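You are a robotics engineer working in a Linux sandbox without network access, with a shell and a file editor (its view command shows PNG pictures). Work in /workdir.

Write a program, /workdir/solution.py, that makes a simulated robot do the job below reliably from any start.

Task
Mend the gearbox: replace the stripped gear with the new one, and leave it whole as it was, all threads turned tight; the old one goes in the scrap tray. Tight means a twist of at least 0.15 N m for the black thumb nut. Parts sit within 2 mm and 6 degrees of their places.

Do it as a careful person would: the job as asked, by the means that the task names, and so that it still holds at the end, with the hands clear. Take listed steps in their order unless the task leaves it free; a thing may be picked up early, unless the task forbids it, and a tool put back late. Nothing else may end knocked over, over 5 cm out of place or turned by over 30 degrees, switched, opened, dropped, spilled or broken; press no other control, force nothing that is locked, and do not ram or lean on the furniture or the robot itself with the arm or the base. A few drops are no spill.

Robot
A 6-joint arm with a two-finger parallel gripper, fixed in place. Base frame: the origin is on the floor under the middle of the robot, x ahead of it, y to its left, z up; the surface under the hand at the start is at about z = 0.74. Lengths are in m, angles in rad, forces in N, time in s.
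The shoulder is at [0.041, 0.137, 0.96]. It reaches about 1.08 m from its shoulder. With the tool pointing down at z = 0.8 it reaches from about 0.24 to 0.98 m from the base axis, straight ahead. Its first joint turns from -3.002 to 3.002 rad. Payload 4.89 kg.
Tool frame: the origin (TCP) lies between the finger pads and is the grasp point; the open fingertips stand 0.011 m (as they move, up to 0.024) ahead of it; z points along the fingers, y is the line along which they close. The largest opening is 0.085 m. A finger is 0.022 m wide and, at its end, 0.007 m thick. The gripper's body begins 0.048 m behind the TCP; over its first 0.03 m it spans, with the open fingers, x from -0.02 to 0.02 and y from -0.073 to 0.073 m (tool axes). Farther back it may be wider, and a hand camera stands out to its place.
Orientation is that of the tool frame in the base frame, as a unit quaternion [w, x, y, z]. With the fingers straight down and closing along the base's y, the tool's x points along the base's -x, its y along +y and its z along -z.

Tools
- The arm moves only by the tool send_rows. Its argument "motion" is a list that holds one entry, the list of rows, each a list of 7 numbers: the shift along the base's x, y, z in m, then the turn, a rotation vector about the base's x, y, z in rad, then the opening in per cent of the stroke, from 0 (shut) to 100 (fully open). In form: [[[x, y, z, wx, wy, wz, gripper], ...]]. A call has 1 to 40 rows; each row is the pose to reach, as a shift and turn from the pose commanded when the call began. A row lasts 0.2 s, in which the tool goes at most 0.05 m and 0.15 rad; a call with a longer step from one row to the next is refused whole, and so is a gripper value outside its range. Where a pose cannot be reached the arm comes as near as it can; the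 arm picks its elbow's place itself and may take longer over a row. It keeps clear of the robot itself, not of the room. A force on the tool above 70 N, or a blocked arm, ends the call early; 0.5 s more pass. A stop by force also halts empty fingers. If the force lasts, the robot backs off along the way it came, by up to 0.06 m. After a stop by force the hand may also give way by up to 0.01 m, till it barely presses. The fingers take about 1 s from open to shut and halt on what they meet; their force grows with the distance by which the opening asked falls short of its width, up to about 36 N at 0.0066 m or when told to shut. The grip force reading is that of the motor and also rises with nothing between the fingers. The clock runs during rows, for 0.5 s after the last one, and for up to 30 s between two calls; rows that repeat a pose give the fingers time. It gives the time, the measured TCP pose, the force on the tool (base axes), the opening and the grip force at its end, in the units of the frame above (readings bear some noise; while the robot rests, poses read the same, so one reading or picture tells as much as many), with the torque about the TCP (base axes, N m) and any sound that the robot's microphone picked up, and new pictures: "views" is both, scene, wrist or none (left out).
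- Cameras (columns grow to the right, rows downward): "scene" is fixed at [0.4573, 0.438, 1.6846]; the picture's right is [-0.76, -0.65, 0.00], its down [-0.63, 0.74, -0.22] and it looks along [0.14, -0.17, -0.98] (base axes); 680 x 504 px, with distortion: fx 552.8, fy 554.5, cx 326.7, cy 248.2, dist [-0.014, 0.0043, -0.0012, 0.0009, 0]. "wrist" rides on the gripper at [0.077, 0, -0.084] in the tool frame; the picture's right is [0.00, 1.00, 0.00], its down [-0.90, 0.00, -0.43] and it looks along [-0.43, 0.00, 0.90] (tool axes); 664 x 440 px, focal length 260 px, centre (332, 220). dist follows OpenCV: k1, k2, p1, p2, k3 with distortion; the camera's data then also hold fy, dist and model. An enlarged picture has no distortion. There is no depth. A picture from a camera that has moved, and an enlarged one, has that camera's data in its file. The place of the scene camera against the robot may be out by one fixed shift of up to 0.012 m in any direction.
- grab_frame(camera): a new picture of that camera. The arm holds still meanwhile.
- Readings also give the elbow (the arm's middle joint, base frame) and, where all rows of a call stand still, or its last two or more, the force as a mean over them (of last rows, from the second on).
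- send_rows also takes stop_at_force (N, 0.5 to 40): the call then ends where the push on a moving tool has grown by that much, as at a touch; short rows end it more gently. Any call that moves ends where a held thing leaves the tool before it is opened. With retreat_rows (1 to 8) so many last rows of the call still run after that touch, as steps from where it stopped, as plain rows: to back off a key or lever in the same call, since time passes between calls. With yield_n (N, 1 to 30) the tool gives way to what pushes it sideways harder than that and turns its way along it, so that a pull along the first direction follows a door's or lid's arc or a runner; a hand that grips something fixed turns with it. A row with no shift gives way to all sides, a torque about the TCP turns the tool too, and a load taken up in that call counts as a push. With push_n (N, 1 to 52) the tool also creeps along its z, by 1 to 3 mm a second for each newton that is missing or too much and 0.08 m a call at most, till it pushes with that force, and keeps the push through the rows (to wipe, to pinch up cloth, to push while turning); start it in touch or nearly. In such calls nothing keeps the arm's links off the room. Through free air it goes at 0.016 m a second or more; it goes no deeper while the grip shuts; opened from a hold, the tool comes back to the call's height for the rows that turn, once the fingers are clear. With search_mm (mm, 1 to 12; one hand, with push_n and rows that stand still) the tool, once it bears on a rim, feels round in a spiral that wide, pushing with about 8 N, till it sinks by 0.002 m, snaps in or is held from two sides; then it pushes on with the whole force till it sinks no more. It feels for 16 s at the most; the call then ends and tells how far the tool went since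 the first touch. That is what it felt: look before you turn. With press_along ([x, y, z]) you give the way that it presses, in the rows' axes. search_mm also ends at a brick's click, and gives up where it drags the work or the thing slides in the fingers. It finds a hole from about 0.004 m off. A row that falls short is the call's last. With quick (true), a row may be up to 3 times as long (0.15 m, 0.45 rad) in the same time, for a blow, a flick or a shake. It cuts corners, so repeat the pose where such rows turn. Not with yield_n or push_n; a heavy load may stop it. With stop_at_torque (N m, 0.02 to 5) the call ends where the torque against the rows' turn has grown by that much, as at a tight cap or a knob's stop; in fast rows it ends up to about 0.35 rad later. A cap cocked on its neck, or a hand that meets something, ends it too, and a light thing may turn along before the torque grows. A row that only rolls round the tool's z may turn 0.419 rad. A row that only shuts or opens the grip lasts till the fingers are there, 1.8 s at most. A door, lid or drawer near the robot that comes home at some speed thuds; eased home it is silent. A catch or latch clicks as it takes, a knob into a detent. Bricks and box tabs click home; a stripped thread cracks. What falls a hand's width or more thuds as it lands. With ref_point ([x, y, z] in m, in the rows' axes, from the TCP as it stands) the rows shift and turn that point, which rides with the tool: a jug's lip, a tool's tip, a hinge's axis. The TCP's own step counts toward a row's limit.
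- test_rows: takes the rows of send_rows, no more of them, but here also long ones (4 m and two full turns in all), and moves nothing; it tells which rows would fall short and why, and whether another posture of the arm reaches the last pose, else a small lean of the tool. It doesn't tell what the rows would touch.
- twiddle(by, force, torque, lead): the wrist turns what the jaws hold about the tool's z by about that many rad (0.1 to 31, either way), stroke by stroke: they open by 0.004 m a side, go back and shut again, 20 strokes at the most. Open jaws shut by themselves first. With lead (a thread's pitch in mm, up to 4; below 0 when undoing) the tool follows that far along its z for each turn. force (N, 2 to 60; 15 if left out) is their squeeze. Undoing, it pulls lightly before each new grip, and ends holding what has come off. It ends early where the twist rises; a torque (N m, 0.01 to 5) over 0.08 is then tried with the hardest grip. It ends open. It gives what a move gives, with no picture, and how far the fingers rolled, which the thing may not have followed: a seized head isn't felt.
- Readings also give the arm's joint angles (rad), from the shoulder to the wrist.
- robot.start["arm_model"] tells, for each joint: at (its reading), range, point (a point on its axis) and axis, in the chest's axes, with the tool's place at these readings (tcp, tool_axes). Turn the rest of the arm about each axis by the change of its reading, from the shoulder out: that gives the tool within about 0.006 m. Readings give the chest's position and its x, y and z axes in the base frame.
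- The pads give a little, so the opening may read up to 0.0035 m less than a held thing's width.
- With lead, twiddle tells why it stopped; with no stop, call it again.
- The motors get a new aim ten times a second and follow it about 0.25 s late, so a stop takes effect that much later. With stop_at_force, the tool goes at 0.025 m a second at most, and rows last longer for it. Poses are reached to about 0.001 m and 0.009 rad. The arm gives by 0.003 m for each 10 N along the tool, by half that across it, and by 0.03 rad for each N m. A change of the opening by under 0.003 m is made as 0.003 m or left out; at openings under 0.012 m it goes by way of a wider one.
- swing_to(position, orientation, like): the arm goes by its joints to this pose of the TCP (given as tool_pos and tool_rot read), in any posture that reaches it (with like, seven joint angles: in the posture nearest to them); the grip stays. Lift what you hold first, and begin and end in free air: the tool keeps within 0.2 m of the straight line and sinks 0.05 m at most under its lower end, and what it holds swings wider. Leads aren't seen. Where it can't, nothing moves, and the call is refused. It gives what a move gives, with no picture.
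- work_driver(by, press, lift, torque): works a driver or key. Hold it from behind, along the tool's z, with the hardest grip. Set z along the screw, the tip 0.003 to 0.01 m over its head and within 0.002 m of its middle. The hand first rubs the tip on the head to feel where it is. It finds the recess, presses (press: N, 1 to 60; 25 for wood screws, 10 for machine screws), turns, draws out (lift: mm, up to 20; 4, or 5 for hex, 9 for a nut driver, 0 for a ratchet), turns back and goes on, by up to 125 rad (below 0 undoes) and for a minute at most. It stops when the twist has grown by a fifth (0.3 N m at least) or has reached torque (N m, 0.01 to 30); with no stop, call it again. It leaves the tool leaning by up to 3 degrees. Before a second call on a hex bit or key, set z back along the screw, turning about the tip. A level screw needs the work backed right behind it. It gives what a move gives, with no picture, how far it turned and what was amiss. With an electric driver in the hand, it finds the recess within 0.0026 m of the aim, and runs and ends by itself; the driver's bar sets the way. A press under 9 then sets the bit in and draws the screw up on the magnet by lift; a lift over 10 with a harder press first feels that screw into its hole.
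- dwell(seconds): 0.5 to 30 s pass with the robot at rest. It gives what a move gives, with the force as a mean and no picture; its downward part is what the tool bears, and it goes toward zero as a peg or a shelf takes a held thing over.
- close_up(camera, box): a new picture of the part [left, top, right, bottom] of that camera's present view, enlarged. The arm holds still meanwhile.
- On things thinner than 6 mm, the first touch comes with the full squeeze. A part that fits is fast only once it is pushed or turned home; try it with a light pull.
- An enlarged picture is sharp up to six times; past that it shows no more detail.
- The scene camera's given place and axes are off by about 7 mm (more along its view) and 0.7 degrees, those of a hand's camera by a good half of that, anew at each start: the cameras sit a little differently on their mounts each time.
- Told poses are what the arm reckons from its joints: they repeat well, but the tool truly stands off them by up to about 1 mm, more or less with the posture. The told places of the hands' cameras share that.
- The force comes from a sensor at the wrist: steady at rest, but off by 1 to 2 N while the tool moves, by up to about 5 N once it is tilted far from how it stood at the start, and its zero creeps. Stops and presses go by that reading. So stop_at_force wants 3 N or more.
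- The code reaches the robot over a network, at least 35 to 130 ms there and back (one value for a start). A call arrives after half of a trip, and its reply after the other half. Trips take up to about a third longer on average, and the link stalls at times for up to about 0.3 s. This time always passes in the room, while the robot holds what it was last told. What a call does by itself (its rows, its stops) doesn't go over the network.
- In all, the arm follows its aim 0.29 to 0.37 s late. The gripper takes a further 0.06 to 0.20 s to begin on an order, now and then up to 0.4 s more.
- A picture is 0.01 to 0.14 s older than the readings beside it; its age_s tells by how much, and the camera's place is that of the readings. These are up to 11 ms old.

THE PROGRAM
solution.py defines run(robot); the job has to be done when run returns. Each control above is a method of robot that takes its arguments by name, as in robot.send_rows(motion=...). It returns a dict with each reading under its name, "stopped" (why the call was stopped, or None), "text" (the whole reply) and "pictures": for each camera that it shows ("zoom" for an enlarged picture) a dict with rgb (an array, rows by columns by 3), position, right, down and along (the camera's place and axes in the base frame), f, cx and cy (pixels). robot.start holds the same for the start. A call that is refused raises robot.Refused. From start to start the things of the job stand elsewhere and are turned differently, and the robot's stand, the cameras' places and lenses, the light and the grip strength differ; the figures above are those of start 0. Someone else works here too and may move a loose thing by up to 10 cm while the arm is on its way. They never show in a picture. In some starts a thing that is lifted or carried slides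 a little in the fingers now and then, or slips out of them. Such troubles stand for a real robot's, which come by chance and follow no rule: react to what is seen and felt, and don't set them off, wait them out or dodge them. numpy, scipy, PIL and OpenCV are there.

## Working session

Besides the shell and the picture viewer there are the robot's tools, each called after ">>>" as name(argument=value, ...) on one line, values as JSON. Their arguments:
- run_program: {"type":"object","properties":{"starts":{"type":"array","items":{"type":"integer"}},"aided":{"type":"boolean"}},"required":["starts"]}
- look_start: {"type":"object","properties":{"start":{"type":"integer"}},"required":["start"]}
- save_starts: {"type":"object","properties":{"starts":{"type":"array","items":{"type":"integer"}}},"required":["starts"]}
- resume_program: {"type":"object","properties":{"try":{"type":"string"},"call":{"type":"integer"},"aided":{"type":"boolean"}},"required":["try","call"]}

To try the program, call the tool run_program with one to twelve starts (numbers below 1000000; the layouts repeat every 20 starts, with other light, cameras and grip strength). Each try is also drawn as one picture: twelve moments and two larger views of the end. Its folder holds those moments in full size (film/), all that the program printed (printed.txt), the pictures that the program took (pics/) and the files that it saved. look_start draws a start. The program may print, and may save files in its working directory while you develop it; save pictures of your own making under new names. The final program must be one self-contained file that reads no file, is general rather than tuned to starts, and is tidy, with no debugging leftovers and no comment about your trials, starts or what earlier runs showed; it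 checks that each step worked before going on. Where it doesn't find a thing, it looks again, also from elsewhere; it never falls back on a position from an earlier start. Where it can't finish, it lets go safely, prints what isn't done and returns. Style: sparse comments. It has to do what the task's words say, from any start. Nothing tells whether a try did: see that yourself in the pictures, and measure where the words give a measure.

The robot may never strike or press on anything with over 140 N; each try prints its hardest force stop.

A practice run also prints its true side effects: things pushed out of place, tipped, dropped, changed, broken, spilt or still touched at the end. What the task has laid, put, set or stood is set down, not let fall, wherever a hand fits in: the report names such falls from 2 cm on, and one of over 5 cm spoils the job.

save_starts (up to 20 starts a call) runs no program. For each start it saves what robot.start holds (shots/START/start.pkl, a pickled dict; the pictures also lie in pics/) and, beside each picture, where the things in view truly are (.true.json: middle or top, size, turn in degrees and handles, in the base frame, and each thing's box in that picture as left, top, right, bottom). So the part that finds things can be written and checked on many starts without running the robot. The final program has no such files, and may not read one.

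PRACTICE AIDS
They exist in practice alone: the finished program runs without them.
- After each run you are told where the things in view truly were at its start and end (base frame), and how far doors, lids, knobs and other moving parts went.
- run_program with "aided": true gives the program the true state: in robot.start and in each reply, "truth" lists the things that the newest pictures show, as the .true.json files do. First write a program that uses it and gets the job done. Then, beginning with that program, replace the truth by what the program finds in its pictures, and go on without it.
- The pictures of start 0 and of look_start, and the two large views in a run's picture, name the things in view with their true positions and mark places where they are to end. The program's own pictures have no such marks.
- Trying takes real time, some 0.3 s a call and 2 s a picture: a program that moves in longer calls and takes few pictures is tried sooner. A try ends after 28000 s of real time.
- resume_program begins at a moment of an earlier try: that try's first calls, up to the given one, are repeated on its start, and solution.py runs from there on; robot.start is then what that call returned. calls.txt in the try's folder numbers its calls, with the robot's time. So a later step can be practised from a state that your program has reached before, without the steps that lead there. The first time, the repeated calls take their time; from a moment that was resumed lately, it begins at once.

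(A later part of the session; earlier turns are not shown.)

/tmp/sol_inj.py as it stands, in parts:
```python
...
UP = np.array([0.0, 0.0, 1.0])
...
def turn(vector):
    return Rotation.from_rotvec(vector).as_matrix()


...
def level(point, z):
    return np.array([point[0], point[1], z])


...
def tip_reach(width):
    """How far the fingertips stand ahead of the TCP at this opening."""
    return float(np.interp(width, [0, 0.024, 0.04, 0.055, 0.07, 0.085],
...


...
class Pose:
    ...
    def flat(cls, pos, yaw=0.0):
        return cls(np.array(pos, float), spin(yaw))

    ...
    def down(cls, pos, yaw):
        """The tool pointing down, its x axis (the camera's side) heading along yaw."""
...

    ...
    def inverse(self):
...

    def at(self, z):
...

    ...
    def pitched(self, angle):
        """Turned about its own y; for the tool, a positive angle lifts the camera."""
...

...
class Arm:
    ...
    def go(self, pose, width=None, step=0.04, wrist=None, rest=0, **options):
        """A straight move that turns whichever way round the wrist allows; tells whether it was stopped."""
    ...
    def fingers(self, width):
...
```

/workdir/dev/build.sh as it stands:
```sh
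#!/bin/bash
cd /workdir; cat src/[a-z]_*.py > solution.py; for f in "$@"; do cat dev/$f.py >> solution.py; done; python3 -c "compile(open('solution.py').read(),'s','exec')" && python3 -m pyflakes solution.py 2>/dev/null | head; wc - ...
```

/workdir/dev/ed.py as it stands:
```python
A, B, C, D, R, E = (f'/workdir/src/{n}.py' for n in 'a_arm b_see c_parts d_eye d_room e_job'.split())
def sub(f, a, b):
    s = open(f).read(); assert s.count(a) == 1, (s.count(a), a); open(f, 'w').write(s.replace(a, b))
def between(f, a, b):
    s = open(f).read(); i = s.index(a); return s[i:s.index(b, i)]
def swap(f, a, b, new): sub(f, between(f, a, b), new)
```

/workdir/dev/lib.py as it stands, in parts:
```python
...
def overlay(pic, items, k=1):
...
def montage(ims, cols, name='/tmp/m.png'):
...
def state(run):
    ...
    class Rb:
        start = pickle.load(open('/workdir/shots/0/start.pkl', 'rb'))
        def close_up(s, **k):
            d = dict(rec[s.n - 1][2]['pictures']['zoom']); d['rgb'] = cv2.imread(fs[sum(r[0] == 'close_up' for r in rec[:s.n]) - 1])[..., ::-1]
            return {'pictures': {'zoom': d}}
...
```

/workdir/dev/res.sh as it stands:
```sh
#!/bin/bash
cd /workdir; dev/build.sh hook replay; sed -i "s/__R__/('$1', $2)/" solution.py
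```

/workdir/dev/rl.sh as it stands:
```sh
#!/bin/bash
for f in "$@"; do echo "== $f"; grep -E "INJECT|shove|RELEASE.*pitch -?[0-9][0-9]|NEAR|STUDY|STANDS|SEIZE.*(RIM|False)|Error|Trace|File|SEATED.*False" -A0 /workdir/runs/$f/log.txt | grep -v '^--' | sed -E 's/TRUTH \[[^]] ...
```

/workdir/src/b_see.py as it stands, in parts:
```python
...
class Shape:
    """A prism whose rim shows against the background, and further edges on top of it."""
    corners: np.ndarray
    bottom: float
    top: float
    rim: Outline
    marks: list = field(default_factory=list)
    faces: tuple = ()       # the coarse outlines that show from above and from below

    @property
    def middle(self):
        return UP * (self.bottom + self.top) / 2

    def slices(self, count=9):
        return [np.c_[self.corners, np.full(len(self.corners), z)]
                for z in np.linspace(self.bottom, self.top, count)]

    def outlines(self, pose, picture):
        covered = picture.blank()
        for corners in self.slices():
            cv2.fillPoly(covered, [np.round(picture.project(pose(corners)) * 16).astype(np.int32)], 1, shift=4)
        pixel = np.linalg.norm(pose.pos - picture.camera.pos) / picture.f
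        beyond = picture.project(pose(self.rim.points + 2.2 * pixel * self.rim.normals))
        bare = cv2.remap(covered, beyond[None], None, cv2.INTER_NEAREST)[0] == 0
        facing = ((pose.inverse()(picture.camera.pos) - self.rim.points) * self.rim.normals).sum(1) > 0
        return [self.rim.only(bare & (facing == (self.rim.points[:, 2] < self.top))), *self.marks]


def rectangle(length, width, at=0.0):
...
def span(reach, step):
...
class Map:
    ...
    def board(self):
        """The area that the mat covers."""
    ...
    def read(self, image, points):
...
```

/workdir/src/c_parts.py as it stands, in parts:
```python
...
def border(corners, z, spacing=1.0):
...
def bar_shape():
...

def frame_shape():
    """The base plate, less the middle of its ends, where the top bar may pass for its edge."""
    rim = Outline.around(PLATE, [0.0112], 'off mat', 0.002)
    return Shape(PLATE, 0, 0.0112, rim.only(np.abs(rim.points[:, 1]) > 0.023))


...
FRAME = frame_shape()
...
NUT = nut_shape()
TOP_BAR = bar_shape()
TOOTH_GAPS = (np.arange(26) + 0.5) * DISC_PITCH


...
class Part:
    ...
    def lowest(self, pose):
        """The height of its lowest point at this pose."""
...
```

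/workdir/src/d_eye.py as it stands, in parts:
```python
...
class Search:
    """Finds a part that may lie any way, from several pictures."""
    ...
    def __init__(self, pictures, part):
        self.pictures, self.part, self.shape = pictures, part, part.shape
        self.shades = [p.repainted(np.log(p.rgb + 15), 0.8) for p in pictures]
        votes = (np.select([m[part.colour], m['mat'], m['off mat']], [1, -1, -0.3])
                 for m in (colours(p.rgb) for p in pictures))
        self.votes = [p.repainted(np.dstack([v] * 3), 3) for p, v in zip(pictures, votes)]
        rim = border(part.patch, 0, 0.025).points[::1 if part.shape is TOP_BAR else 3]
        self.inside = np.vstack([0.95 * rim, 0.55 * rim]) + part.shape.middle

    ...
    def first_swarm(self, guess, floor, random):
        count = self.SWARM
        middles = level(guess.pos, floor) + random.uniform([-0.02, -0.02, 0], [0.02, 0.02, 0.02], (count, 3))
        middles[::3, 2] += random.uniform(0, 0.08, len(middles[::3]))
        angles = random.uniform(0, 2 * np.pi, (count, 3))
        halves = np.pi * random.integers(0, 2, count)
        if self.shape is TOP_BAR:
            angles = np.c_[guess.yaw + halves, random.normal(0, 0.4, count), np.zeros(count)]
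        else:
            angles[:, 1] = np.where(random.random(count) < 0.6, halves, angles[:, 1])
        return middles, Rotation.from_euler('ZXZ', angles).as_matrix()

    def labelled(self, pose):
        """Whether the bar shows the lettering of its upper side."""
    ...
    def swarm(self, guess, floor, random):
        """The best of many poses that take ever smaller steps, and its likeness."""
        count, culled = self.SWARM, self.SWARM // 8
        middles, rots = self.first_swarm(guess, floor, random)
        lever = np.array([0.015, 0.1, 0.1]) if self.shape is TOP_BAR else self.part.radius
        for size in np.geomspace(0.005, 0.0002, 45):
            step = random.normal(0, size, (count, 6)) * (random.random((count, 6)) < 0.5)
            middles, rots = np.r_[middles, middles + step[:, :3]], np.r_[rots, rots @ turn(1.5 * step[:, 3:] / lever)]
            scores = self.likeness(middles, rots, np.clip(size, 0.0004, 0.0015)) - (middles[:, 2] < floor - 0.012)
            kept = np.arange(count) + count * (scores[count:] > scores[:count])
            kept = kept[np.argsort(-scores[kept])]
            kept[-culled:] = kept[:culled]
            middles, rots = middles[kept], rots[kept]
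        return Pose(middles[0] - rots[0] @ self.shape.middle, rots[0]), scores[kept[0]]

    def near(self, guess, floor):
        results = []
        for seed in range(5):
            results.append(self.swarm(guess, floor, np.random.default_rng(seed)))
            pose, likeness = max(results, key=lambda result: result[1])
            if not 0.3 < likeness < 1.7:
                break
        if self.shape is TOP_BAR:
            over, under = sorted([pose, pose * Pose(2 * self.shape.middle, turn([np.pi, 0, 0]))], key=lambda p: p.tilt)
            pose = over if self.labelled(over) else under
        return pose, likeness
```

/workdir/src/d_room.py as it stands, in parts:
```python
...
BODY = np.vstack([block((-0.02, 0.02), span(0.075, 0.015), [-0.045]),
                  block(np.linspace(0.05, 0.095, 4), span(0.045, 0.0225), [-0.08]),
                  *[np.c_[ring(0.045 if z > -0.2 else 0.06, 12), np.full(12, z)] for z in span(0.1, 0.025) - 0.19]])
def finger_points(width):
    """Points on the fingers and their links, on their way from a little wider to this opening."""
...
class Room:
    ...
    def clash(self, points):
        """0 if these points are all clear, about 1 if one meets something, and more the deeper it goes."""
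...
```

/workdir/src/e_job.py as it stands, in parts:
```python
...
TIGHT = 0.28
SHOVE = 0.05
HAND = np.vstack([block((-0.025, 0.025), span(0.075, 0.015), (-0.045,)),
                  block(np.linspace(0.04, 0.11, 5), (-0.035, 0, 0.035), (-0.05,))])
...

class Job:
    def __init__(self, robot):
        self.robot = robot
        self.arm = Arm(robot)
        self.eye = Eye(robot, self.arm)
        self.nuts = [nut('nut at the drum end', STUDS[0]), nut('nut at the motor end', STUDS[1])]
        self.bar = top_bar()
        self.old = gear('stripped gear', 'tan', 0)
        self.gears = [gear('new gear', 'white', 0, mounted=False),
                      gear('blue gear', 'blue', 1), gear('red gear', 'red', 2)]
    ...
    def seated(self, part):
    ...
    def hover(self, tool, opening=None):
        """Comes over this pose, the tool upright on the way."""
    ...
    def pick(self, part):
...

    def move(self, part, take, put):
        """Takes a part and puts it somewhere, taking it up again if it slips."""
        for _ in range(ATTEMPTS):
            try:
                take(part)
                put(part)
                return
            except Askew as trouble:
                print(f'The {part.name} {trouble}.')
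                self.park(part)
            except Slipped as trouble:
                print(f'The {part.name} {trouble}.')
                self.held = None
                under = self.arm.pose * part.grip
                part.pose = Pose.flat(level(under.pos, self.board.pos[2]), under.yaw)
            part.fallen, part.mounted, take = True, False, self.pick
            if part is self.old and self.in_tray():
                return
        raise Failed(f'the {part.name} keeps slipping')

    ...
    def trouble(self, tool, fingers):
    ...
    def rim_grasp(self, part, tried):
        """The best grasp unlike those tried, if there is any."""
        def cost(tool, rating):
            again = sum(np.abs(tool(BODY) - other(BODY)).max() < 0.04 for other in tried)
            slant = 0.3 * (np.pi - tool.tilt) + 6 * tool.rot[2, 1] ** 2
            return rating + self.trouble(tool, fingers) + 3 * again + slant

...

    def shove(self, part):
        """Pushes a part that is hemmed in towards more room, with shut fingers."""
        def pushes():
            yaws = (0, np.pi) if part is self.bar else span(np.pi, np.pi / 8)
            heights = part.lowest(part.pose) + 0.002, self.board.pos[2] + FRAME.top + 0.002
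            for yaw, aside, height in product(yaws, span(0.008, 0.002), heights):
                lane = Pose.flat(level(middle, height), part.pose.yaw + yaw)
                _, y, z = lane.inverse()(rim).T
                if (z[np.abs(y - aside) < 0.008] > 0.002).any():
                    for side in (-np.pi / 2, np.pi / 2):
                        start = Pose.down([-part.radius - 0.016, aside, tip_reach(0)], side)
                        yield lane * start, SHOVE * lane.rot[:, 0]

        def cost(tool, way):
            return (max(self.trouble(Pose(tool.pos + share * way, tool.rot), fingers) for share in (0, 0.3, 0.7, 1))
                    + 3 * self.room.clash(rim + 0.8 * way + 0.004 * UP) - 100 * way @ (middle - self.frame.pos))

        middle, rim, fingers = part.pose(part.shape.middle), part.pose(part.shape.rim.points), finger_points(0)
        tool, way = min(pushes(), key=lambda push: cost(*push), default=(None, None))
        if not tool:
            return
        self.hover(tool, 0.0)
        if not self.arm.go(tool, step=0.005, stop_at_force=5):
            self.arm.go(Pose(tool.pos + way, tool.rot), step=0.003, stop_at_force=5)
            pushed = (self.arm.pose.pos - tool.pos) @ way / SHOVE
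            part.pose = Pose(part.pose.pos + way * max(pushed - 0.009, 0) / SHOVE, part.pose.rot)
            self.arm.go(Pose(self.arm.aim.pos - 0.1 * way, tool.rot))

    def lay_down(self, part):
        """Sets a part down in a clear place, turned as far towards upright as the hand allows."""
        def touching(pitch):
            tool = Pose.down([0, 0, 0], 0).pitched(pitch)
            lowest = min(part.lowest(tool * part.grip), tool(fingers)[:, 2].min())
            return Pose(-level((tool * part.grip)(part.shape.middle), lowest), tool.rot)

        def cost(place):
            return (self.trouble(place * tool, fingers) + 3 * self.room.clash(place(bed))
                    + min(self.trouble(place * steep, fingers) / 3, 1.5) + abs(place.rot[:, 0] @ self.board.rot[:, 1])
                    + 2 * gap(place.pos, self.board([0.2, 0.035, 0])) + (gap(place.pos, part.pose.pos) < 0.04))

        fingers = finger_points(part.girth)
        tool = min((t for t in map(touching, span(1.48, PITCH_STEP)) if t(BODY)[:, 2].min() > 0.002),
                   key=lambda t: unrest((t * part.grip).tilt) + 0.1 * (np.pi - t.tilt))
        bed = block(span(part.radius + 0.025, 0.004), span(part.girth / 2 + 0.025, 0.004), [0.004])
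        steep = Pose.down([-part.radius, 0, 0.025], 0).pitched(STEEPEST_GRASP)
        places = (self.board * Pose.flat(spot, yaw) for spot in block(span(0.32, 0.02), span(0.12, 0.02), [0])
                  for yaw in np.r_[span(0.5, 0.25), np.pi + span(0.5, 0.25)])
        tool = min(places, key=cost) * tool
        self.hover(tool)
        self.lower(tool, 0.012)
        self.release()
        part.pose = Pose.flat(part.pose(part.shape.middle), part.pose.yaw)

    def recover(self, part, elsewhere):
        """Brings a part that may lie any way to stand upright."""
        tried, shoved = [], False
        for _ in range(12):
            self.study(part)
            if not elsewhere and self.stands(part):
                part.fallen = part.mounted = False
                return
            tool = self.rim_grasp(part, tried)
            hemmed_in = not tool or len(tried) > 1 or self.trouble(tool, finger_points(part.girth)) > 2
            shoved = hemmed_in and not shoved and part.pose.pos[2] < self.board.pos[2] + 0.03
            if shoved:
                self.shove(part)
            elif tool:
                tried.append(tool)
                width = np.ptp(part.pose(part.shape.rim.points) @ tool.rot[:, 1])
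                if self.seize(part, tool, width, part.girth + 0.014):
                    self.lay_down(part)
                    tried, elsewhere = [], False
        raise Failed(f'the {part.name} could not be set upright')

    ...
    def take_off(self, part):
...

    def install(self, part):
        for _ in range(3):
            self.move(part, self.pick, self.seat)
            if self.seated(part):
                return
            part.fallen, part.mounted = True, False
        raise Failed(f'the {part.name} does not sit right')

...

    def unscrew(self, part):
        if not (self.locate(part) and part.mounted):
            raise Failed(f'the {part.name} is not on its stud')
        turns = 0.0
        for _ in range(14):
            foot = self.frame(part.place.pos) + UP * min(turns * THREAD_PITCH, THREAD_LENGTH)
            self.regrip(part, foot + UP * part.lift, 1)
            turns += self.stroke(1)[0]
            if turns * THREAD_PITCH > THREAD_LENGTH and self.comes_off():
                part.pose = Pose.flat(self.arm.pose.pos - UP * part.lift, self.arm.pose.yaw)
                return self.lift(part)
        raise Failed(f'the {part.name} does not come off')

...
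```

```bash
cd /workdir && grep -E "^\[(14[3-9]|15[0-9]|160) " runs/026_start63/log.txt | cut -c1-140; grep -E "^\[(42[0-9]|43[0-9]) " runs/020_start65/log.txt | grep -E "close_up|NEAR" | cut -c1-170
```

```text
[143 276s]   rows 16 [-91.4, 0.6, -0.2] 0.01 0 {} -> [0.5255, 0.3511, 0.8833] [0.3, 0.0, 0.3] -0.01 0.0 -1.162  
[144 277s]   rows 1 [0.0, 0.0, 0.0] 0.0 0 {} -> [0.5255, 0.3511, 0.8833] [0.1, -0.2, -0.3] -0.01 0.0 -1.162  
[144 277s] >> pick top bar
[145 278s]   rows 3 [-0.1, 0.6, 20.0] 0.0 100 {} -> [0.5255, 0.3513, 0.904] [-0.5, -0.4, 0.4] -0.02 0.0781 -1.173  
[146 278s]   close_up {'camera': 'wrist', 'box': [100, 4, 550, 302]}
[147 280s]   rows 6 [-0.0, -0.0, -0.1] -1.57 100 {'quick': True} -> [0.5255, 0.3514, 0.904] [0.0, -0.1, 0.0] -0.01 0.0851 0.407  
[148 280s]   close_up {'camera': 'wrist', 'box': [99, 6, 548, 303]}
[149 282s]   rows 6 [-0.0, -0.0, -0.1] -1.57 100 {'quick': True} -> [0.5256, 0.3514, 0.904] [-0.5, 0.0, -0.1] -0.01 0.0851 1.976  
[150 282s]   close_up {'camera': 'wrist', 'box': [102, 6, 549, 302]}
[151 285s]   rows 14 [-0.0, -0.0, -0.1] 4.71 100 {'quick': True} -> [0.5255, 0.3516, 0.9037] [0.1, 0.1, 0.0] -0.02 0.0851 -2.737  
[152 285s]   close_up {'camera': 'wrist', 'box': [100, 6, 549, 303]}
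[152 285s] NEAR top bar 0.77 tilt 3 guess off 47 TRUTH [0.563, 0.346, 0.761] yaw -89.0 tilt 90 err [9.7, 0.8, 9.3]
[153 298s]   rows 6 [47.1, -4.6, 0.0] -1.57 100 {'quick': True} -> [0.5721, 0.3467, 0.903] [-0.6, 0.5, 0.1] -0.01 0.0851 -1.206  
[154 298s]   close_up {'camera': 'wrist', 'box': [98, 5, 548, 303]}
[155 299s]   rows 6 [0.1, 0.0, 0.2] -1.57 100 {'quick': True} -> [0.5723, 0.3466, 0.903] [0.4, 0.3, -0.1] -0.01 0.0851 0.363  
[156 299s]   close_up {'camera': 'wrist', 'box': [101, 6, 550, 303]}
[157 301s]   rows 6 [0.1, 0.1, 0.2] -1.57 100 {'quick': True} -> [0.5726, 0.3464, 0.9036] [-0.4, -0.4, 0.5] 0.01 0.0851 1.934  
[158 301s]   close_up {'camera': 'wrist', 'box': [100, 4, 550, 302]}
[159 305s]   rows 14 [-0.0, 0.1, 0.0] 4.71 100 {'quick': True} -> [0.5726, 0.3473, 0.9037] [0.3, 0.3, -0.1] -0.02 0.0851 -2.775  
[160 305s]   close_up {'camera': 'wrist', 'box': [102, 6, 550, 303]}
[160 305s] NEAR top bar 0.80 tilt 138 guess off 12 TRUTH [0.563, 0.346, 0.761] yaw -89.0 tilt 90 err [23.2, 4.1, 5.8]
[423 828s]   close_up {'camera': 'wrist', 'box': [106, 10, 557, 310]}
[425 830s]   close_up {'camera': 'wrist', 'box': [106, 13, 556, 312]}
[427 832s]   close_up {'camera': 'wrist', 'box': [105, 12, 556, 310]}
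[429 835s]   close_up {'camera': 'wrist', 'box': [102, 11, 555, 311]}
[429 835s] NEAR top bar 0.81 tilt 124 guess off 57 TRUTH [0.564, 0.369, 0.772] yaw -100.0 tilt 96 err [20.0, -19.4, -4.2]
[431 849s]   close_up {'camera': 'wrist', 'box': [18, 0, 643, 414]}
[433 850s]   close_up {'camera': 'wrist', 'box': [20, 0, 643, 413]}
[435 852s]   close_up {'camera': 'wrist', 'box': [16, 0, 647, 418]}
[437 856s]   close_up {'camera': 'wrist', 'box': [20, 0, 644, 413]}
[437 856s] NEAR top bar 0.56 tilt 133 guess off 1 TRUTH [0.564, 0.369, 0.772] yaw -100.0 tilt 96 err [21.1, -19.4, -4.6]
[439 870s]   close_up {'camera': 'wrist', 'box': [0, 0, 664, 440]}
```

```bash
cd /workdir && cat > dev/s5.py <<'EOF'
exec(open('/workdir/dev/lib.py').read())
cases = [('026_start63', (146,148,150,152), [0.5255,0.351,0.749], [0.563,0.346,0.761]), ('026_start63', (154,156,158,160), [0.572,0.346,0.749], [0.563,0.346,0.761]),
         ('020_start65', (423,425,427,429), None, [0.564,0.369,0.772]), ('020_start65', (431,433,435,437), None, [0.564,0.369,0.772])]
ims = []
for run, ns, g, truth in cases:
    job, pic, rec = state(run)
    pics = [pic(n) for n in ns]
    g = level(job.arm.pose.pos, 0.749)
    s = Search(pics, job.bar)
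    t = time.time()
    pose, like = s.near(Pose.flat(g, job.frame.yaw), 0.749)
    print(run, round(like, 2), np.degrees(pose.tilt).round(), ((pose(job.bar.shape.middle) - truth) * 1e3).round(1), pose.rot[:, 2].round(2), np.degrees(pose.yaw).round(), round(time.time() - t, 1))
    if ns[0] in (154, 431): ims += [cv2.resize(overlay(p, [(TOP_BAR, pose)]), (500, 331)) for p in pics]
montage(ims, 4)
EOF
python3 - <<'EOF'
exec(open('/workdir/dev/ed.py').read())
sub(D, """            angles = np.c_[guess.yaw + halves, random.normal(0, 0.4, count), np.zeros(count)]
""", """            on_edge = random.choice([0, 0, 0, np.pi / 2, -np.pi / 2], count)
            angles = np.c_[guess.yaw + halves, random.normal(on_edge, 0.4), np.zeros(count)]
""")
EOF
python3 dev/s5.py
```

```text
026_start63 0.77 103.0 [22.   7.9  1.8] [ 0.98 -0.02 -0.22] 89.0 10.7
026_start63 0.63 104.0 [19.8  7.2  3.5] [ 0.97 -0.01 -0.23] -90.0 10.0
020_start65 0.81 128.0 [ 20.8 -21.   -5.8] [ 0.79 -0.   -0.62] 90.0 10.5
020_start65 0.55 54.0 [ 20.2 -17.4  -5.8] [-0.81  0.02  0.59] -90.0 10.2
```

View /tmp/m.png

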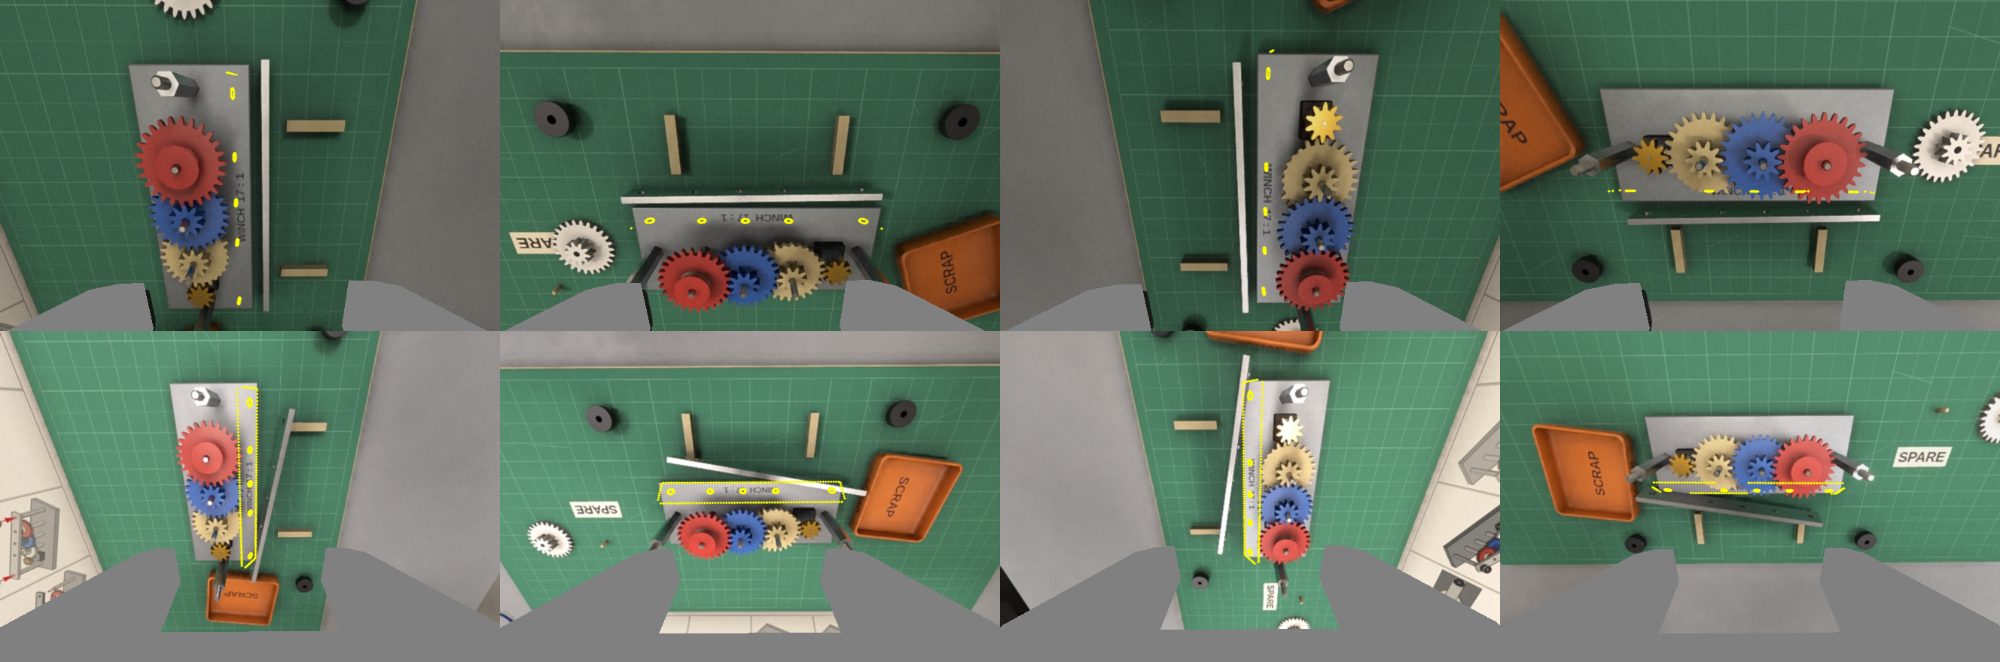

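```bash
cd /workdir && python3 - <<'EOF'
exec(open('/workdir/dev/ed.py').read())
sub(D, """            on_edge = random.choice([0, 0, 0, np.pi / 2, -np.pi / 2], count)
            angles = np.c_[guess.yaw + halves, random.normal(on_edge, 0.4), np.zeros(count)]
""", """            angles = np.c_[guess.yaw + halves, random.normal(0, 0.4, count), np.zeros(count)]
""")
sub(D, "points[::1 if part.shape is TOP_BAR else 3]", "points[::1 if part.long else 3]")
sub(D, "np.array([0.015, 0.1, 0.1]) if self.shape is TOP_BAR else", "np.array([0.015, 0.1, 0.1]) if self.part.long else")
sub(D, """            pose = over if self.labelled(over) else under
        return pose, likeness
""", '''            pose = over if self.labelled(over) else under
            if likeness < 1.05:
                on_edge = EdgeSearch(self.pictures, self.part).near(guess, floor)
                return on_edge if on_edge[1] > 1.15 else (pose, likeness)
        return pose, likeness


class EdgeSearch(Search):
    """Finds the top bar standing on its edge, by its narrow upper side."""

    def __init__(self, pictures, bar):
        super().__init__(pictures, replace(bar, shape=BAR_SIDE, patch=rectangle(0.2, 0.001)))

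    def first_swarm(self, guess, floor, random):
        middles = guess.at(floor)(random.uniform([-0.02, -0.05, 0.02], [0.02, 0.05, 0.045], (self.SWARM, 3)))
        return middles, turn(np.outer(random.normal(guess.yaw, 0.1, self.SWARM), UP))

    def near(self, guess, floor):
        side, likeness = super().near(guess, floor)
        upright = Pose.flat(side.pos, side.yaw).pitched(-np.arcsin(side.rot[2, 0]))
        return upright * Pose(np.array([0, 0.0025, -0.012]), turn([np.pi / 2, 0, 0])), likeness
''')
sub(C, """def frame_shape():""", """def bar_side_shape():
    corners = rectangle(0.204, 0.005)
    rim = border(corners, 0, 0.004)
    return Shape(corners, 0, 0, rim, faces=([rim], []))


def frame_shape():""")
sub(C, "TOP_BAR = bar_shape()\n", "TOP_BAR = bar_shape()\nBAR_SIDE = bar_side_shape()\n")
sub(C, """    @property
    def girth(self):""", """    @property
    def long(self):
        return self.radius > self.girth

    @property
    def on_edge(self):
        return self.long and abs(self.pose.rot[2, 1]) > 0.95

    @property
    def girth(self):""")
EOF
cat > dev/s5.py <<'EOF'
exec(open('/workdir/dev/lib.py').read())
cases = [('026_start63', (146,148,150,152), [0.563,0.346,0.761]), ('026_start63', (154,156,158,160), [0.563,0.346,0.761]),
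         ('020_start65', (423,425,427,429), [0.564,0.369,0.772]), ('020_start65', (431,433,435,437), [0.564,0.369,0.772])]
cases += [('026_start63', (n-6,n-4,n-2,n), [0.563,0.346,0.761]) for n in (170, 178, 196, 214, 232, 248, 268, 302, 310)]
ims = []
for run, ns, truth in cases:
    job, pic, rec = state(run)
    pics = [pic(n) for n in ns]
    g = level(job.arm.pose.pos, 0.749)
    s = EdgeSearch(pics, job.bar)
    t = time.time()
    pose, like = s.near(Pose.flat(g, job.frame.yaw), 0.749)
    print(run, ns[-1], round(like, 2), np.degrees(pose.tilt).round(), ((pose(job.bar.shape.middle) - truth) * 1e3).round(1), pose.rot[:, 2].round(2), np.degrees(pose.yaw).round(), round(time.time() - t, 1))
    if ns[0] in (154, 431): ims += [cv2.resize(overlay(p, [(TOP_BAR, pose)]), (400, 265)) for p in pics]
montage(ims, 4)
EOF
python3 dev/s5.py
```

```text
026_start63 152 1.0 90.0 [16.8  2.2 -6.3] [-1.  0.  0.] -90.0 9.2
026_start63 160 0.92 90.0 [17.9  6.5 -7.2] [-1.  0.  0.] -90.0 8.9
020_start65 429 1.5 90.0 [-1.8 -0.1 -1.2] [-0.98  0.17  0.  ] -100.0 9.2
020_start65 437 1.07 90.0 [-2.1  0.2 -1.7] [-0.98  0.17  0.  ] -100.0 9.1
026_start63 170 0.4 90.0 [  64.2 -120.5   -9.2] [-0.98  0.19  0.  ] -101.0 9.1
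026_start63 178 1.0 90.0 [-143.2 -270.5   11.5] [-0.98 -0.2   0.  ] -79.0 3.3
026_start63 196 1.0 90.0 [-139.3 -327.4   16.1] [-0.97 -0.26  0.  ] -75.0 3.3
026_start63 214 1.0 90.0 [-144.8  307.    14.3] [-0.98 -0.21  0.  ] -78.0 3.2
026_start63 232 0.65 90.0 [89.7  6.  -7.3] [-1.  0.  0.] -90.0 8.5
026_start63 248 0.56 90.0 [28.4 48.7 -1.4] [-0.98  0.18  0.  ] -100.0 9.0
026_start63 268 0.78 90.0 [ 163.6 -416.7   -9.6] [-0.96 -0.28  0.  ] -74.0 4.4
026_start63 302 0.64 90.0 [-0.  -0.4 -1.4] [-1.   -0.01  0.  ] -89.0 9.1
026_start63 310 0.69 90.0 [90.7 45.1 -9.2] [-1.   -0.01  0.  ] -89.0 9.9
```

```bash
cd /workdir && sed -i "s|start = pickle.load(open('/workdir/shots/0/start.pkl', 'rb'))|start = pickle.load(open(f'/workdir/shots/{run.split(\"start\")[1]}/start.pkl', 'rb'))|" dev/lib.py && python3 dev/s5.py
```

```text
026_start63 152 1.54 90.0 [0.4 0.2 0.3] [-1.   -0.01  0.  ] -89.0 9.7
026_start63 160 1.52 90.0 [ 0.5  0.1 -0.1] [-1.   -0.01  0.  ] -89.0 9.9
020_start65 429 1.51 90.0 [-2.1 -0.8 -0.4] [-0.98  0.17  0.  ] -100.0 10.2
020_start65 437 1.13 90.0 [-2.1 -0.5 -0.6] [-0.98  0.17  0.  ] -100.0 10.1
026_start63 170 0.42 90.0 [  56.6 -123.9    8.1] [-1.    0.09  0.  ] -95.0 9.8
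026_start63 178 1.0 90.0 [-136.4 -256.2   16. ] [-0.99 -0.13  0.  ] -83.0 3.6
026_start63 196 1.0 90.0 [-138.4 -307.1   20.4] [-1.   -0.03  0.  ] -88.0 3.6
026_start63 214 1.0 90.0 [-118.   329.    -7.4] [-1.    0.09  0.  ] -95.0 3.6
026_start63 232 0.78 90.0 [ 92.5   6.6 -12.6] [-1.  0.  0.] -90.0 9.7
026_start63 248 0.76 90.0 [-0.5 60.9 -0.1] [-1.   -0.01  0.  ] -89.0 9.6
026_start63 268 0.78 90.0 [ 158.5 -413.4    2.9] [-0.97 -0.24  0.  ] -76.0 4.6
026_start63 302 1.24 90.0 [ 0.3 -0.1  0. ] [-1.   -0.01  0.  ] -89.0 8.6
026_start63 310 0.82 90.0 [ 92.6  45.8 -12.1] [-1.  0.  0.] -90.0 9.5
```

```bash
cd /workdir && python3 - <<'EOF'
exec(open('/workdir/dev/ed.py').read())
swap(E, '''        """Pushes a part that is hemmed in towards more room, with shut fingers."""''', '''        def cost(tool, way):''', '''        """With shut fingers, pushes a part that is hemmed in towards more room, or topples the bar off its edge."""
        def pushes():
            yaws, asides = (0, np.pi) if part.long else span(np.pi, np.pi / 8), span(0.008, 0.002)
            heights = part.lowest(part.pose) + 0.002, self.board.pos[2] + FRAME.top + 0.002
            if part.on_edge:
                yaws, asides, heights = (-np.pi / 2, np.pi / 2), span(0.08, 0.02), middle[2] + span(0.012, 0.004)[4:]
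            for yaw, aside, height in product(yaws, asides, heights):
                lane = Pose.flat(level(middle, height), part.pose.yaw + yaw)
                x, y, z = lane.inverse()(rim).T
                if (z[np.abs(y - aside) < 0.008] > 0.002 + 0.003 * part.on_edge).any():
                    for side in (-np.pi / 2, np.pi / 2):
                        yield lane * Pose.down([x.min() - 0.016, aside, tip_reach(0)], side), SHOVE * lane.rot[:, 0]

''')
sub(E, """            tool = self.rim_grasp(part, tried)
""", """            tool = None if part.on_edge else self.rim_grasp(part, tried)
""")
sub(E, """            shoved = hemmed_in and not shoved and part.pose.pos[2] < self.board.pos[2] + 0.03
""", """            shoved = part.on_edge or hemmed_in and not shoved and part.pose.pos[2] < self.board.pos[2] + 0.03
""")
sub(E, """    def install(self, part):
        for _ in range(3):
            self.move(part, self.pick, self.seat)
""", '''    def fetch(self, part):
        """Picks a part for fitting. If it has fallen, the gears that it may have struck are checked first."""
        if part.fallen:
            self.recover(part, False)
            fitted = [gear for gear in self.gears if gear.mounted and gear is not part]
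            upset = [gear for gear in fitted if not self.seated(gear)]
            again = fitted[fitted.index(upset[0]):] if upset else []
            for gear in reversed(again):
                gear.fallen, gear.mounted = gear in upset, gear not in upset
                self.take_off(gear)
            for gear in again:
                self.install(gear)
        self.pick(part)

    def install(self, part):
        for _ in range(3):
            self.move(part, self.fetch, self.seat)
''')
sub(E, """    def move(self, part, take, put):""", """    def move(self, part, take, put):""")
sub(E, """            part.fallen, part.mounted, take = True, False, self.pick
""", """            part.fallen, part.mounted = True, False
""")
sub(E, """    def unscrew(self, part):
        if not""", """    def unscrew(self, part):
        if part.fallen:
            return self.pick(part)
        if not""")
EOF
grep -n "self.move(" src/e_job.py
```

```text
542:        self.move(part, self.unscrew if part.shape is NUT else self.pick, self.park)
568:            self.move(self.old, self.pick, self.put_in_tray)
621:            self.move(part, self.fetch, self.seat)
703:        self.move(part, self.pick, self.seat)
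```

```bash
cd /workdir && dev/res.sh 026_start64 303
```

```text
1728 solution.py
```

>>> resume_program(try="026_start64", call=303, aided=true)

```text
start 64: the program ran to its end; ended at 1311 s after 357 calls; force stops 0; side effects: none; picture: runs/028_start64/film.png
truly, at the start (base frame, m): new gear middle [0.596, 0.175, 0.757], turned 103.0 degrees; blue gear middle [0.617, 0.39, 0.806], turned -90.0 degrees; red drum gear middle [0.617, 0.353, 0.813], turned -90.0 degrees; top bar middle [0.617, 0.4, 0.824], turned -90.0 degrees; black thumb nut middle [0.617, 0.49, 0.834], turned -90.0 degrees; black thumb nut middle [0.617, 0.31, 0.834], turned -90.0 degrees; stripped gear middle [0.618, 0.426, 0.799], turned -90.0 degrees; scrap top [0.642, 0.645, 0.753], turned -90.0 degrees; motor pinion middle [0.617, 0.463, 0.794], turned to -0.0 degrees (shut 0.0, open 360.0); gearbox frame middle [0.617, 0.4, 0.793], turned -90.0 degrees; gearbox project board middle [0.632, 0.4, 0.75], turned -90.0 degrees
truly, at the end (base frame, m): new gear middle [0.617, 0.426, 0.799], turned -131.0 degrees; blue gear middle [0.617, 0.39, 0.806], turned -157.0 degrees; red drum gear middle [0.617, 0.353, 0.813], turned 157.0 degrees; top bar middle [0.617, 0.399, 0.824], turned -90.0 degrees; black thumb nut middle [0.616, 0.49, 0.834], turned -137.0 degrees; black thumb nut middle [0.617, 0.31, 0.834], turned -123.0 degrees; stripped gear middle [0.644, 0.644, 0.761], turned -125.0 degrees; scrap top [0.642, 0.645, 0.753], turned -90.0 degrees; motor pinion middle [0.617, 0.463, 0.794], turned to -0.8 degrees (shut 0.0, open 360.0); gearbox frame middle [0.617, 0.4, 0.793], turned -90.0 degrees; gearbox project board middle [0.632, 0.4,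 0.75], turned -90.0 degrees; gearbox leaflet middle [0.907, 0.416, 0.873], turned -90.0 degrees; scrap tray middle [0.642, 0.645, 0.759], turned -90.0 degrees
truly, parts that move: motor pinion turns from 0 (shut) to 360 (open) degrees: -0 at the start, -0.8 to -0 on the way, -0.8 at the end
The stripped gear slipped out of the fingers.
The red gear slipped out of the fingers.
The nut at the drum end is tight at 0.34 N m after 6.0 turns.
The nut at the motor end is tight at 0.35 N m after 6.0 turns.
The gearbox is mended.
```

```bash
cd /workdir && dev/rl.sh 028_start64 | tail -28; grep -E "LOOK_ROUND" runs/028_start64/log.txt | tail -3; dev/res.sh 026_start63 144
```

```text
[239 476s] STUDY stripped gear at [209, 110, -1] tilt 1
[239 476s] STANDS True
[311 637s] NEAR red gear 1.35 tilt 0 guess off 47 T tilt 0 err [-0.1, 0.4, -0.1]
[319 658s] NEAR red gear 1.75 tilt 0 guess off 0 T tilt 0 err [-0.2, 0.4, -0.4]
[321 664s] STUDY red gear at [-13, 40, 12] tilt 0
[321 664s] STANDS False
[325 679s] SEIZE red gear RIM True yaw -86 pitch 0 roll 0 at [-13, 45, 32] width 0.0552
[337 703s] NEAR red gear 2.06 tilt 0 guess off 2 T tilt 0 err [-0.3, 0.0, -0.6]
[339 708s] STUDY red gear at [265, 69, -1] tilt 0
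[339 708s] STANDS True
[343 712s] SEATED ('new gear', False, [-0.3, -0.2, 0.0, 0.0, 0.0, -1.9])
[347 715s] SEATED ('blue gear', False, [-0.5, 0.1, 0.0, 0.0, 0.0, 1.4])
[357 728s] NEAR blue gear 1.74 tilt 38 guess off 0 T tilt 38 err [-0.2, 0.1, 0.3]
[359 733s] STUDY blue gear at [9, 0, 74] tilt 38
[359 733s] STANDS False
[363 743s] SEIZE blue gear RIM True yaw -27 pitch 2 roll 1 at [10, 0, 90] width 0.0547
[368 759s] RELEASE yaw 179 pitch 40 roll -0 at [172, 110, 22]
[378 774s] NEAR blue gear 1.90 tilt 0 guess off 1 T tilt 0 err [0.0, 0.0, -0.6]
[380 779s] STUDY blue gear at [163, 111, -1] tilt 0
[380 779s] STANDS True
[403 822s] NEAR new gear 1.48 tilt 38 guess off 1 T tilt 38 err [0.5, -0.1, 0.3]
[405 836s] STUDY new gear at [-26, 1, 74] tilt 38
[405 836s] STANDS False
[409 847s] SEIZE new gear RIM True yaw 96 pitch 3 roll 2 at [-27, -2, 90] width 0.0552
[414 867s] RELEASE yaw 179 pitch -35 roll 0 at [152, 110, 23]
[424 882s] NEAR new gear 1.89 tilt 1 guess off 0 T tilt 0 err [0.2, -0.3, -0.5]
[426 886s] STUDY new gear at [162, 110, 0] tilt 1
[426 886s] STANDS True
[159 316s] LOOK_ROUND ([642.0, 644.0, 753.0], 89)
[349 717s] LOOK_ROUND ([640.0, 644.0, 753.0], 89)
[395 811s] LOOK_ROUND ([642.0, 644.0, 753.0], 89)
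1728 solution.py
```

>>> resume_program(try="026_start63", call=144, aided=true)

```text
start 63: the program ran to its end; ended at 808 s after 167 calls; force stops 0; side effects: none; picture: runs/029_start63/film.png
truly, at the start (base frame, m): new gear middle [0.617, 0.191, 0.757], turned -30.0 degrees; blue gear middle [0.617, 0.34, 0.806], turned -90.0 degrees; red drum gear middle [0.617, 0.303, 0.813], turned -90.0 degrees; top bar middle [0.617, 0.35, 0.824], turned -90.0 degrees; black thumb nut middle [0.617, 0.44, 0.834], turned -90.0 degrees; black thumb nut middle [0.617, 0.26, 0.834], turned -90.0 degrees; stripped gear middle [0.618, 0.376, 0.799], turned -90.0 degrees; scrap top [0.644, 0.536, 0.753], turned -158.0 degrees
truly, at the end (base frame, m): new gear middle [0.617, 0.191, 0.757], turned -30.0 degrees; blue gear middle [0.618, 0.342, 0.806], turned -92.0 degrees; red drum gear middle [0.617, 0.305, 0.813], turned -90.0 degrees; top bar middle [0.564, 0.346, 0.761], turned -89.0 degrees; black thumb nut middle [0.508, 0.501, 0.756], turned -80.0 degrees; black thumb nut middle [0.507, 0.201, 0.756], turned -67.0 degrees; stripped gear middle [0.621, 0.378, 0.799], turned -92.0 degrees; scrap top [0.644, 0.536, 0.753], turned -158.0 degrees; motor pinion middle [0.62, 0.415, 0.794], turned to -2.3 degrees (shut 0.0, open 360.0); gearbox frame middle [0.618, 0.352, 0.793], turned -91.0 degrees; gearbox project board middle [0.632, 0.35, 0.75], turned -90.0 degrees; scrap tray middle [0.644, 0.536, 0.759], turned -158.0 degrees; gearbox leaflet middle [0.9, 0.35, 0.873], turned -90.0 degrees
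truly, parts that move: motor pinion turns from 0 (shut) to 360 (open) degrees: -0 at the start, -2.3 to 0.8 on the way, -2.3 at the end
The nut at the drum end slipped out of the fingers.
The top bar slipped out of the fingers.
Stopped: the top bar could not be set upright. Not done: take off the top bar; take off the red gear; take off the blue gear; put the stripped gear in the scrap tray; fit the new gear; fit the blue gear; fit the red gear; fit the top bar; screw on and tighten the nut at the drum end; screw on and tighten the nut at the motor end; check the work.
```

```bash
cd /workdir && dev/rl.sh 029_start63 | tail -n +6 | head -24; grep -n ">> shove" -A6 runs/029_start63/log.txt | cut -c1-260 | head -40
```

```text
[152 296s] NEAR top bar 1.55 tilt 2 guess off 38 T tilt 90 err [0.2, -0.2, 14.7]
[152 296s] NEAR top bar 1.55 tilt 90 guess off 41 T tilt 90 err [0.2, -0.2, 0.2]
[160 326s] NEAR top bar 1.52 tilt 9 guess off 2 T tilt 90 err [0.8, 0.2, 14.4]
[160 326s] NEAR top bar 1.52 tilt 90 guess off 0 T tilt 90 err [0.4, 0.2, -0.0]
[162 349s] STUDY top bar at [5, -51, 12] tilt 90
[162 349s] STANDS False
[162 349s] >> shove top bar
[173 367s] NEAR top bar 1.52 tilt 4 guess off 2 T tilt 90 err [0.7, -0.1, 14.5]
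[173 367s] NEAR top bar 1.52 tilt 90 guess off 0 T tilt 90 err [0.5, -0.1, 0.0]
[175 389s] STUDY top bar at [5, -51, 12] tilt 90
[175 389s] STANDS False
[175 389s] >> shove top bar
[186 407s] NEAR top bar 1.53 tilt 9 guess off 3 T tilt 90 err [0.9, -0.1, 14.7]
[186 407s] NEAR top bar 1.53 tilt 90 guess off 0 T tilt 90 err [0.5, -0.1, 0.2]
[188 429s] STUDY top bar at [5, -51, 12] tilt 90
[188 429s] STANDS False
[188 429s] >> shove top bar
[199 447s] NEAR top bar 1.52 tilt 9 guess off 3 T tilt 90 err [0.8, 0.0, 14.7]
[199 447s] NEAR top bar 1.52 tilt 90 guess off 0 T tilt 90 err [0.4, 0.0, 0.2]
[201 468s] STUDY top bar at [4, -51, 13] tilt 90
[201 468s] STANDS False
[201 468s] >> shove top bar
[212 486s] NEAR top bar 1.53 tilt 7 guess off 2 T tilt 90 err [0.8, 0.0, 14.9]
[212 486s] NEAR top bar 1.53 tilt 90 guess off 0 T tilt 90 err [0.5, 0.0, 0.4]
214:[162 349s] >> shove top bar
215-[163 351s]   rows 5 [-46.8, 79.2, -145.1] -1.57 0 {'quick': True} -> [0.5808, 0.4261, 0.8838] [0.4, -0.3, 0.1] -0.02 0.0 2.042  
216-[164 355s]   rows 19 [-0.1, -0.0, -94.5] 0.0 0 {'stop_at_force': 5} -> [0.5811, 0.4261, 0.8092] [-0.5, -0.1, -0.1] -0.01 0.0 2.039 stopped in row 17: the force on the tool changed by as much as was asked; the commanded pose now lies on the r 
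217-[165 357s]   rows 7 [0.0, 0.0, 74.5] 0.0 0 {} -> [0.5805, 0.4259, 0.8839] [-0.3, -0.5, 0.1] -0.02 0.0 2.039  
218-[166 360s]   rows 10 [-14.8, -80.2, 19.9] 3.14 100 {'quick': True} -> [0.5662, 0.3451, 0.9039] [0.2, 0.4, 0.0] -0.02 0.0851 -1.208  
219-[167 360s]   close_up {'camera': 'wrist', 'box': [101, 5, 550, 302]}
220-[168 362s]   rows 6 [-0.1, 0.2, -0.1] -1.57 100 {'quick': True} -> [0.5657, 0.3455, 0.904] [-0.3, -0.2, -0.6] -0.01 0.0851 0.367  
--
232:[175 389s] >> shove top bar
233-[176 391s]   rows 5 [-46.6, 79.1, -145.0] -1.57 0 {'quick': True} -> [0.5808, 0.4256, 0.884] [0.1, -0.3, 0.4] -0.01 0.0 2.044  
234-[177 395s]   rows 19 [0.0, 0.2, -94.8] 0.0 0 {'stop_at_force': 5} -> [0.5809, 0.4263, 0.8083] [-2.3, -1.4, 2.9] -0.03 0.0 2.042 stopped in row 17: the force on the tool changed by as much as was asked; the commanded pose now lies on the r 
235-[178 397s]   rows 7 [0.0, 0.0, 75.4] 0.0 0 {} -> [0.5805, 0.4258, 0.884] [0.2, -0.1, -0.4] -0.01 0.0 2.042  
236-[179 400s]   rows 10 [-14.8, -80.1, 19.9] 3.14 100 {'quick': True} -> [0.5659, 0.346, 0.9037] [-0.4, 0.4, -0.1] -0.02 0.0851 -1.203  
237-[180 400s]   close_up {'camera': 'wrist', 'box': [102, 7, 549, 303]}
238-[181 402s]   rows 6 [0.0, -0.0, 0.0] -1.57 100 {'quick': True} -> [0.5659, 0.3461, 0.9036] [0.5, 0.0, 0.2] -0.01 0.0851 0.367  
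--
250:[188 429s] >> shove top bar
251-[189 431s]   rows 5 [-46.6, 79.3, -144.9] -1.57 0 {'quick': True} -> [0.5814, 0.4265, 0.8837] [0.0, 0.2, 0.4] -0.02 0.0 2.046  
252-[190 435s]   rows 19 [-0.1, -0.1, -94.5] 0.0 0 {'stop_at_force': 5} -> [0.5806, 0.4259, 0.8085] [-0.5, -0.2, -0.2] -0.02 0.0 2.042 stopped in row 17: the force on the tool changed by as much as was asked; the commanded pose now lies on the r 
253-[191 437s]   rows 7 [0.0, 0.0, 75.2] 0.0 0 {} -> [0.5807, 0.4258, 0.8845] [-0.3, -0.2, -0.3] -0.02 0.0 2.04  
254-[192 439s]   rows 10 [-14.9, -80.1, 19.8] 3.14 100 {'quick': True} -> [0.5661, 0.3456, 0.9042] [-0.4, 0.3, 0.1] -0.02 0.0851 -1.199  
255-[193 439s]   close_up {'camera': 'wrist', 'box': [102, 7, 549, 303]}
256-[194 441s]   rows 6 [-0.0, 0.1, -0.1] -1.57 100 {'quick': True} -> [0.566, 0.3457, 0.9041] [-0.5, 0.3, -0.1] -0.02 0.0851 0.368  
--
268:[201 468s] >> shove top bar
269-[202 470s]   rows 5 [-46.5, 79.3, -145.0] -1.57 0 {'quick': True} -> [0.5802, 0.4265, 0.8834] [-0.3, 0.0, -0.4] -0.01 0.0 2.046  
270-[203 474s]   rows 19 [0.2, -0.1, -94.4] 0.0 0 {'stop_at_force': 5} -> [0.5812, 0.4261, 0.8094] [-0.9, 0.4, -0.3] -0.03 0.0 2.04 stopped in row 17: the force on the tool changed by as much as was asked; the commanded pose now lies on the r 
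271-[204 476s]   rows 7 [0.0, 0.0, 74.3] 0.0 0 {} -> [0.5811, 0.4261, 0.8847] [-0.1, 0.2, -0.3] -0.02 0.0 2.042  
272-[205 479s]   rows 10 [-15.0, -80.2, 19.7] 3.14 100 {'quick': True} -> [0.5661, 0.3463, 0.9041] [-0.4, -0.2, -0.3] -0.03 0.0851 -1.203  
273-[206 479s]   close_up {'camera': 'wrist', 'box': [100, 6, 548, 303]}
274-[207 480s]   rows 6 [-0.1, -0.1, -0.1] -1.57 100 {'quick': True} -> [0.5658, 0.3456, 0.9033] [-0.2, 0.4, 0.0] -0.02 0.0851 0.365  
--
286:[214 508s] >> shove top bar
287-[215 510s]   rows 5 [-46.6, 79.4, -145.0] -1.57 0 {'quick': True} -> [0.5806, 0.4263, 0.8837] [-0.2, 0.2, 0.5] 0.0 0.0 2.047  
288-[216 514s]   rows 19 [0.1, -0.0, -94.3] 0.0 0 {'stop_at_force': 5} -> [0.5807, 0.4259, 0.8084] [-0.9, -0.4, 0.3] -0.02 0.0 2.044 stopped in row 18: the force on the tool changed by as much as was asked; the commanded pose now lies on the r 
289-[217 516s]   rows 7 [0.0, 0.0, 75.3] 0.0 0 {} -> [0.5805, 0.4263, 0.884] [0.2, -0.3, -0.7] -0.03 0.0 2.044  
290-[218 518s]   rows 10 [-14.8, -80.2, 19.9] 3.14 100 {'quick': True} -> [0.5664, 0.3461, 0.9035] [-0.2, 0.0, 0.3] -0.02 0.0851 -1.203  
291-[219 518s]   close_up {'camera': 'wrist', 'box': [101, 6, 550, 303]}
292-[220 520s]   rows 6 [-0.1, -0.0, 0.1] -1.57 100 {'quick': True} -> [0.5666, 0.346, 0.9035] [-0.2, 0.0, -0.5] -0.03 0.0851 0.37  
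--
```

```bash
cd /workdir && python3 - <<'EOF'
exec(open('/workdir/dev/ed.py').read())
swap(E, '''    def shove(self, part):''', '''    def lay_down(self, part):''', '''    def pushes(self, part):
        """Ways to push a part along with shut fingers, or to topple the bar off its edge: start and shift."""
        middle, rim = part.pose(part.shape.middle), part.pose(part.shape.rim.points)
        yaws, asides, length = (0, np.pi) if part.long else span(np.pi, np.pi / 8), span(0.008, 0.002), 0.05
        heights = part.lowest(part.pose) + 0.002, self.board.pos[2] + FRAME.top + 0.002
        if part.on_edge:
            yaws, asides, length = (-np.pi / 2, np.pi / 2), span(0.08, 0.02), 0.022
            heights = middle[2] + np.array([0.004, 0.008, 0.012])
        for yaw, aside, height in product(yaws, asides, heights):
            lane = Pose.flat(level(middle, height), part.pose.yaw + yaw)
            x, y, z = lane.inverse()(rim).T
            if (z[np.abs(y - aside) < 0.008] > 0.002 + 0.003 * part.on_edge).any():
                for side in (0, np.pi) if part.on_edge else (-np.pi / 2, np.pi / 2):
                    yield lane * Pose.down([x.min() - 0.016, aside, tip_reach(0)], side), length * lane.rot[:, 0]

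    def shove(self, part, tried):
        """Pushes a part that is hemmed in towards more room."""
        def cost(tool, way):
            return (max(self.trouble(Pose(tool.pos + share * way, tool.rot), fingers) for share in (0, 0.3, 0.7, 1))
                    + 3 * self.room.clash(rim + 0.8 * way + 0.004 * UP) - 100 * way @ (rim.mean(0) - self.frame.pos)
                    + 3 * repeats(tool, tried))

        rim, fingers = part.pose(part.shape.rim.points), finger_points(0)
        tool, way = min(self.pushes(part), key=lambda push: cost(*push), default=(None, None))
        if not tool:
            return
        tried.append(tool)
        self.hover(tool, 0.0)
        if not self.arm.go(tool, step=0.005, stop_at_force=5):
            self.arm.go(Pose(tool.pos + way, tool.rot), step=0.003, stop_at_force=5)
            way = way / np.linalg.norm(way)
            part.pose = Pose(part.pose.pos + way * max((self.arm.pose.pos - tool.pos) @ way - 0.009, 0), part.pose.rot)
            self.arm.go(Pose(self.arm.aim.pos - 0.005 * way, tool.rot))

''')
sub(E, """            again = sum(np.abs(tool(BODY) - other(BODY)).max() < 0.04 for other in tried)
""", "")
sub(E, "3 * again + slant", "3 * repeats(tool, tried) + slant")
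sub(E, """class Job:
""", '''def repeats(tool, tried):
    return sum(np.abs(tool(BODY) - other(BODY)).max() < 0.04 for other in tried)


class Job:
''')
sub(E, "SHOVE = 0.05\n", "")
sub(E, "        tried, shoved = [], False\n", "        tried, shoves, shoved = [], [], False\n")
sub(E, "                self.shove(part)\n", "                self.shove(part, shoves)\n")
EOF
dev/res.sh 026_start63 144
```

```text
1735 solution.py
```

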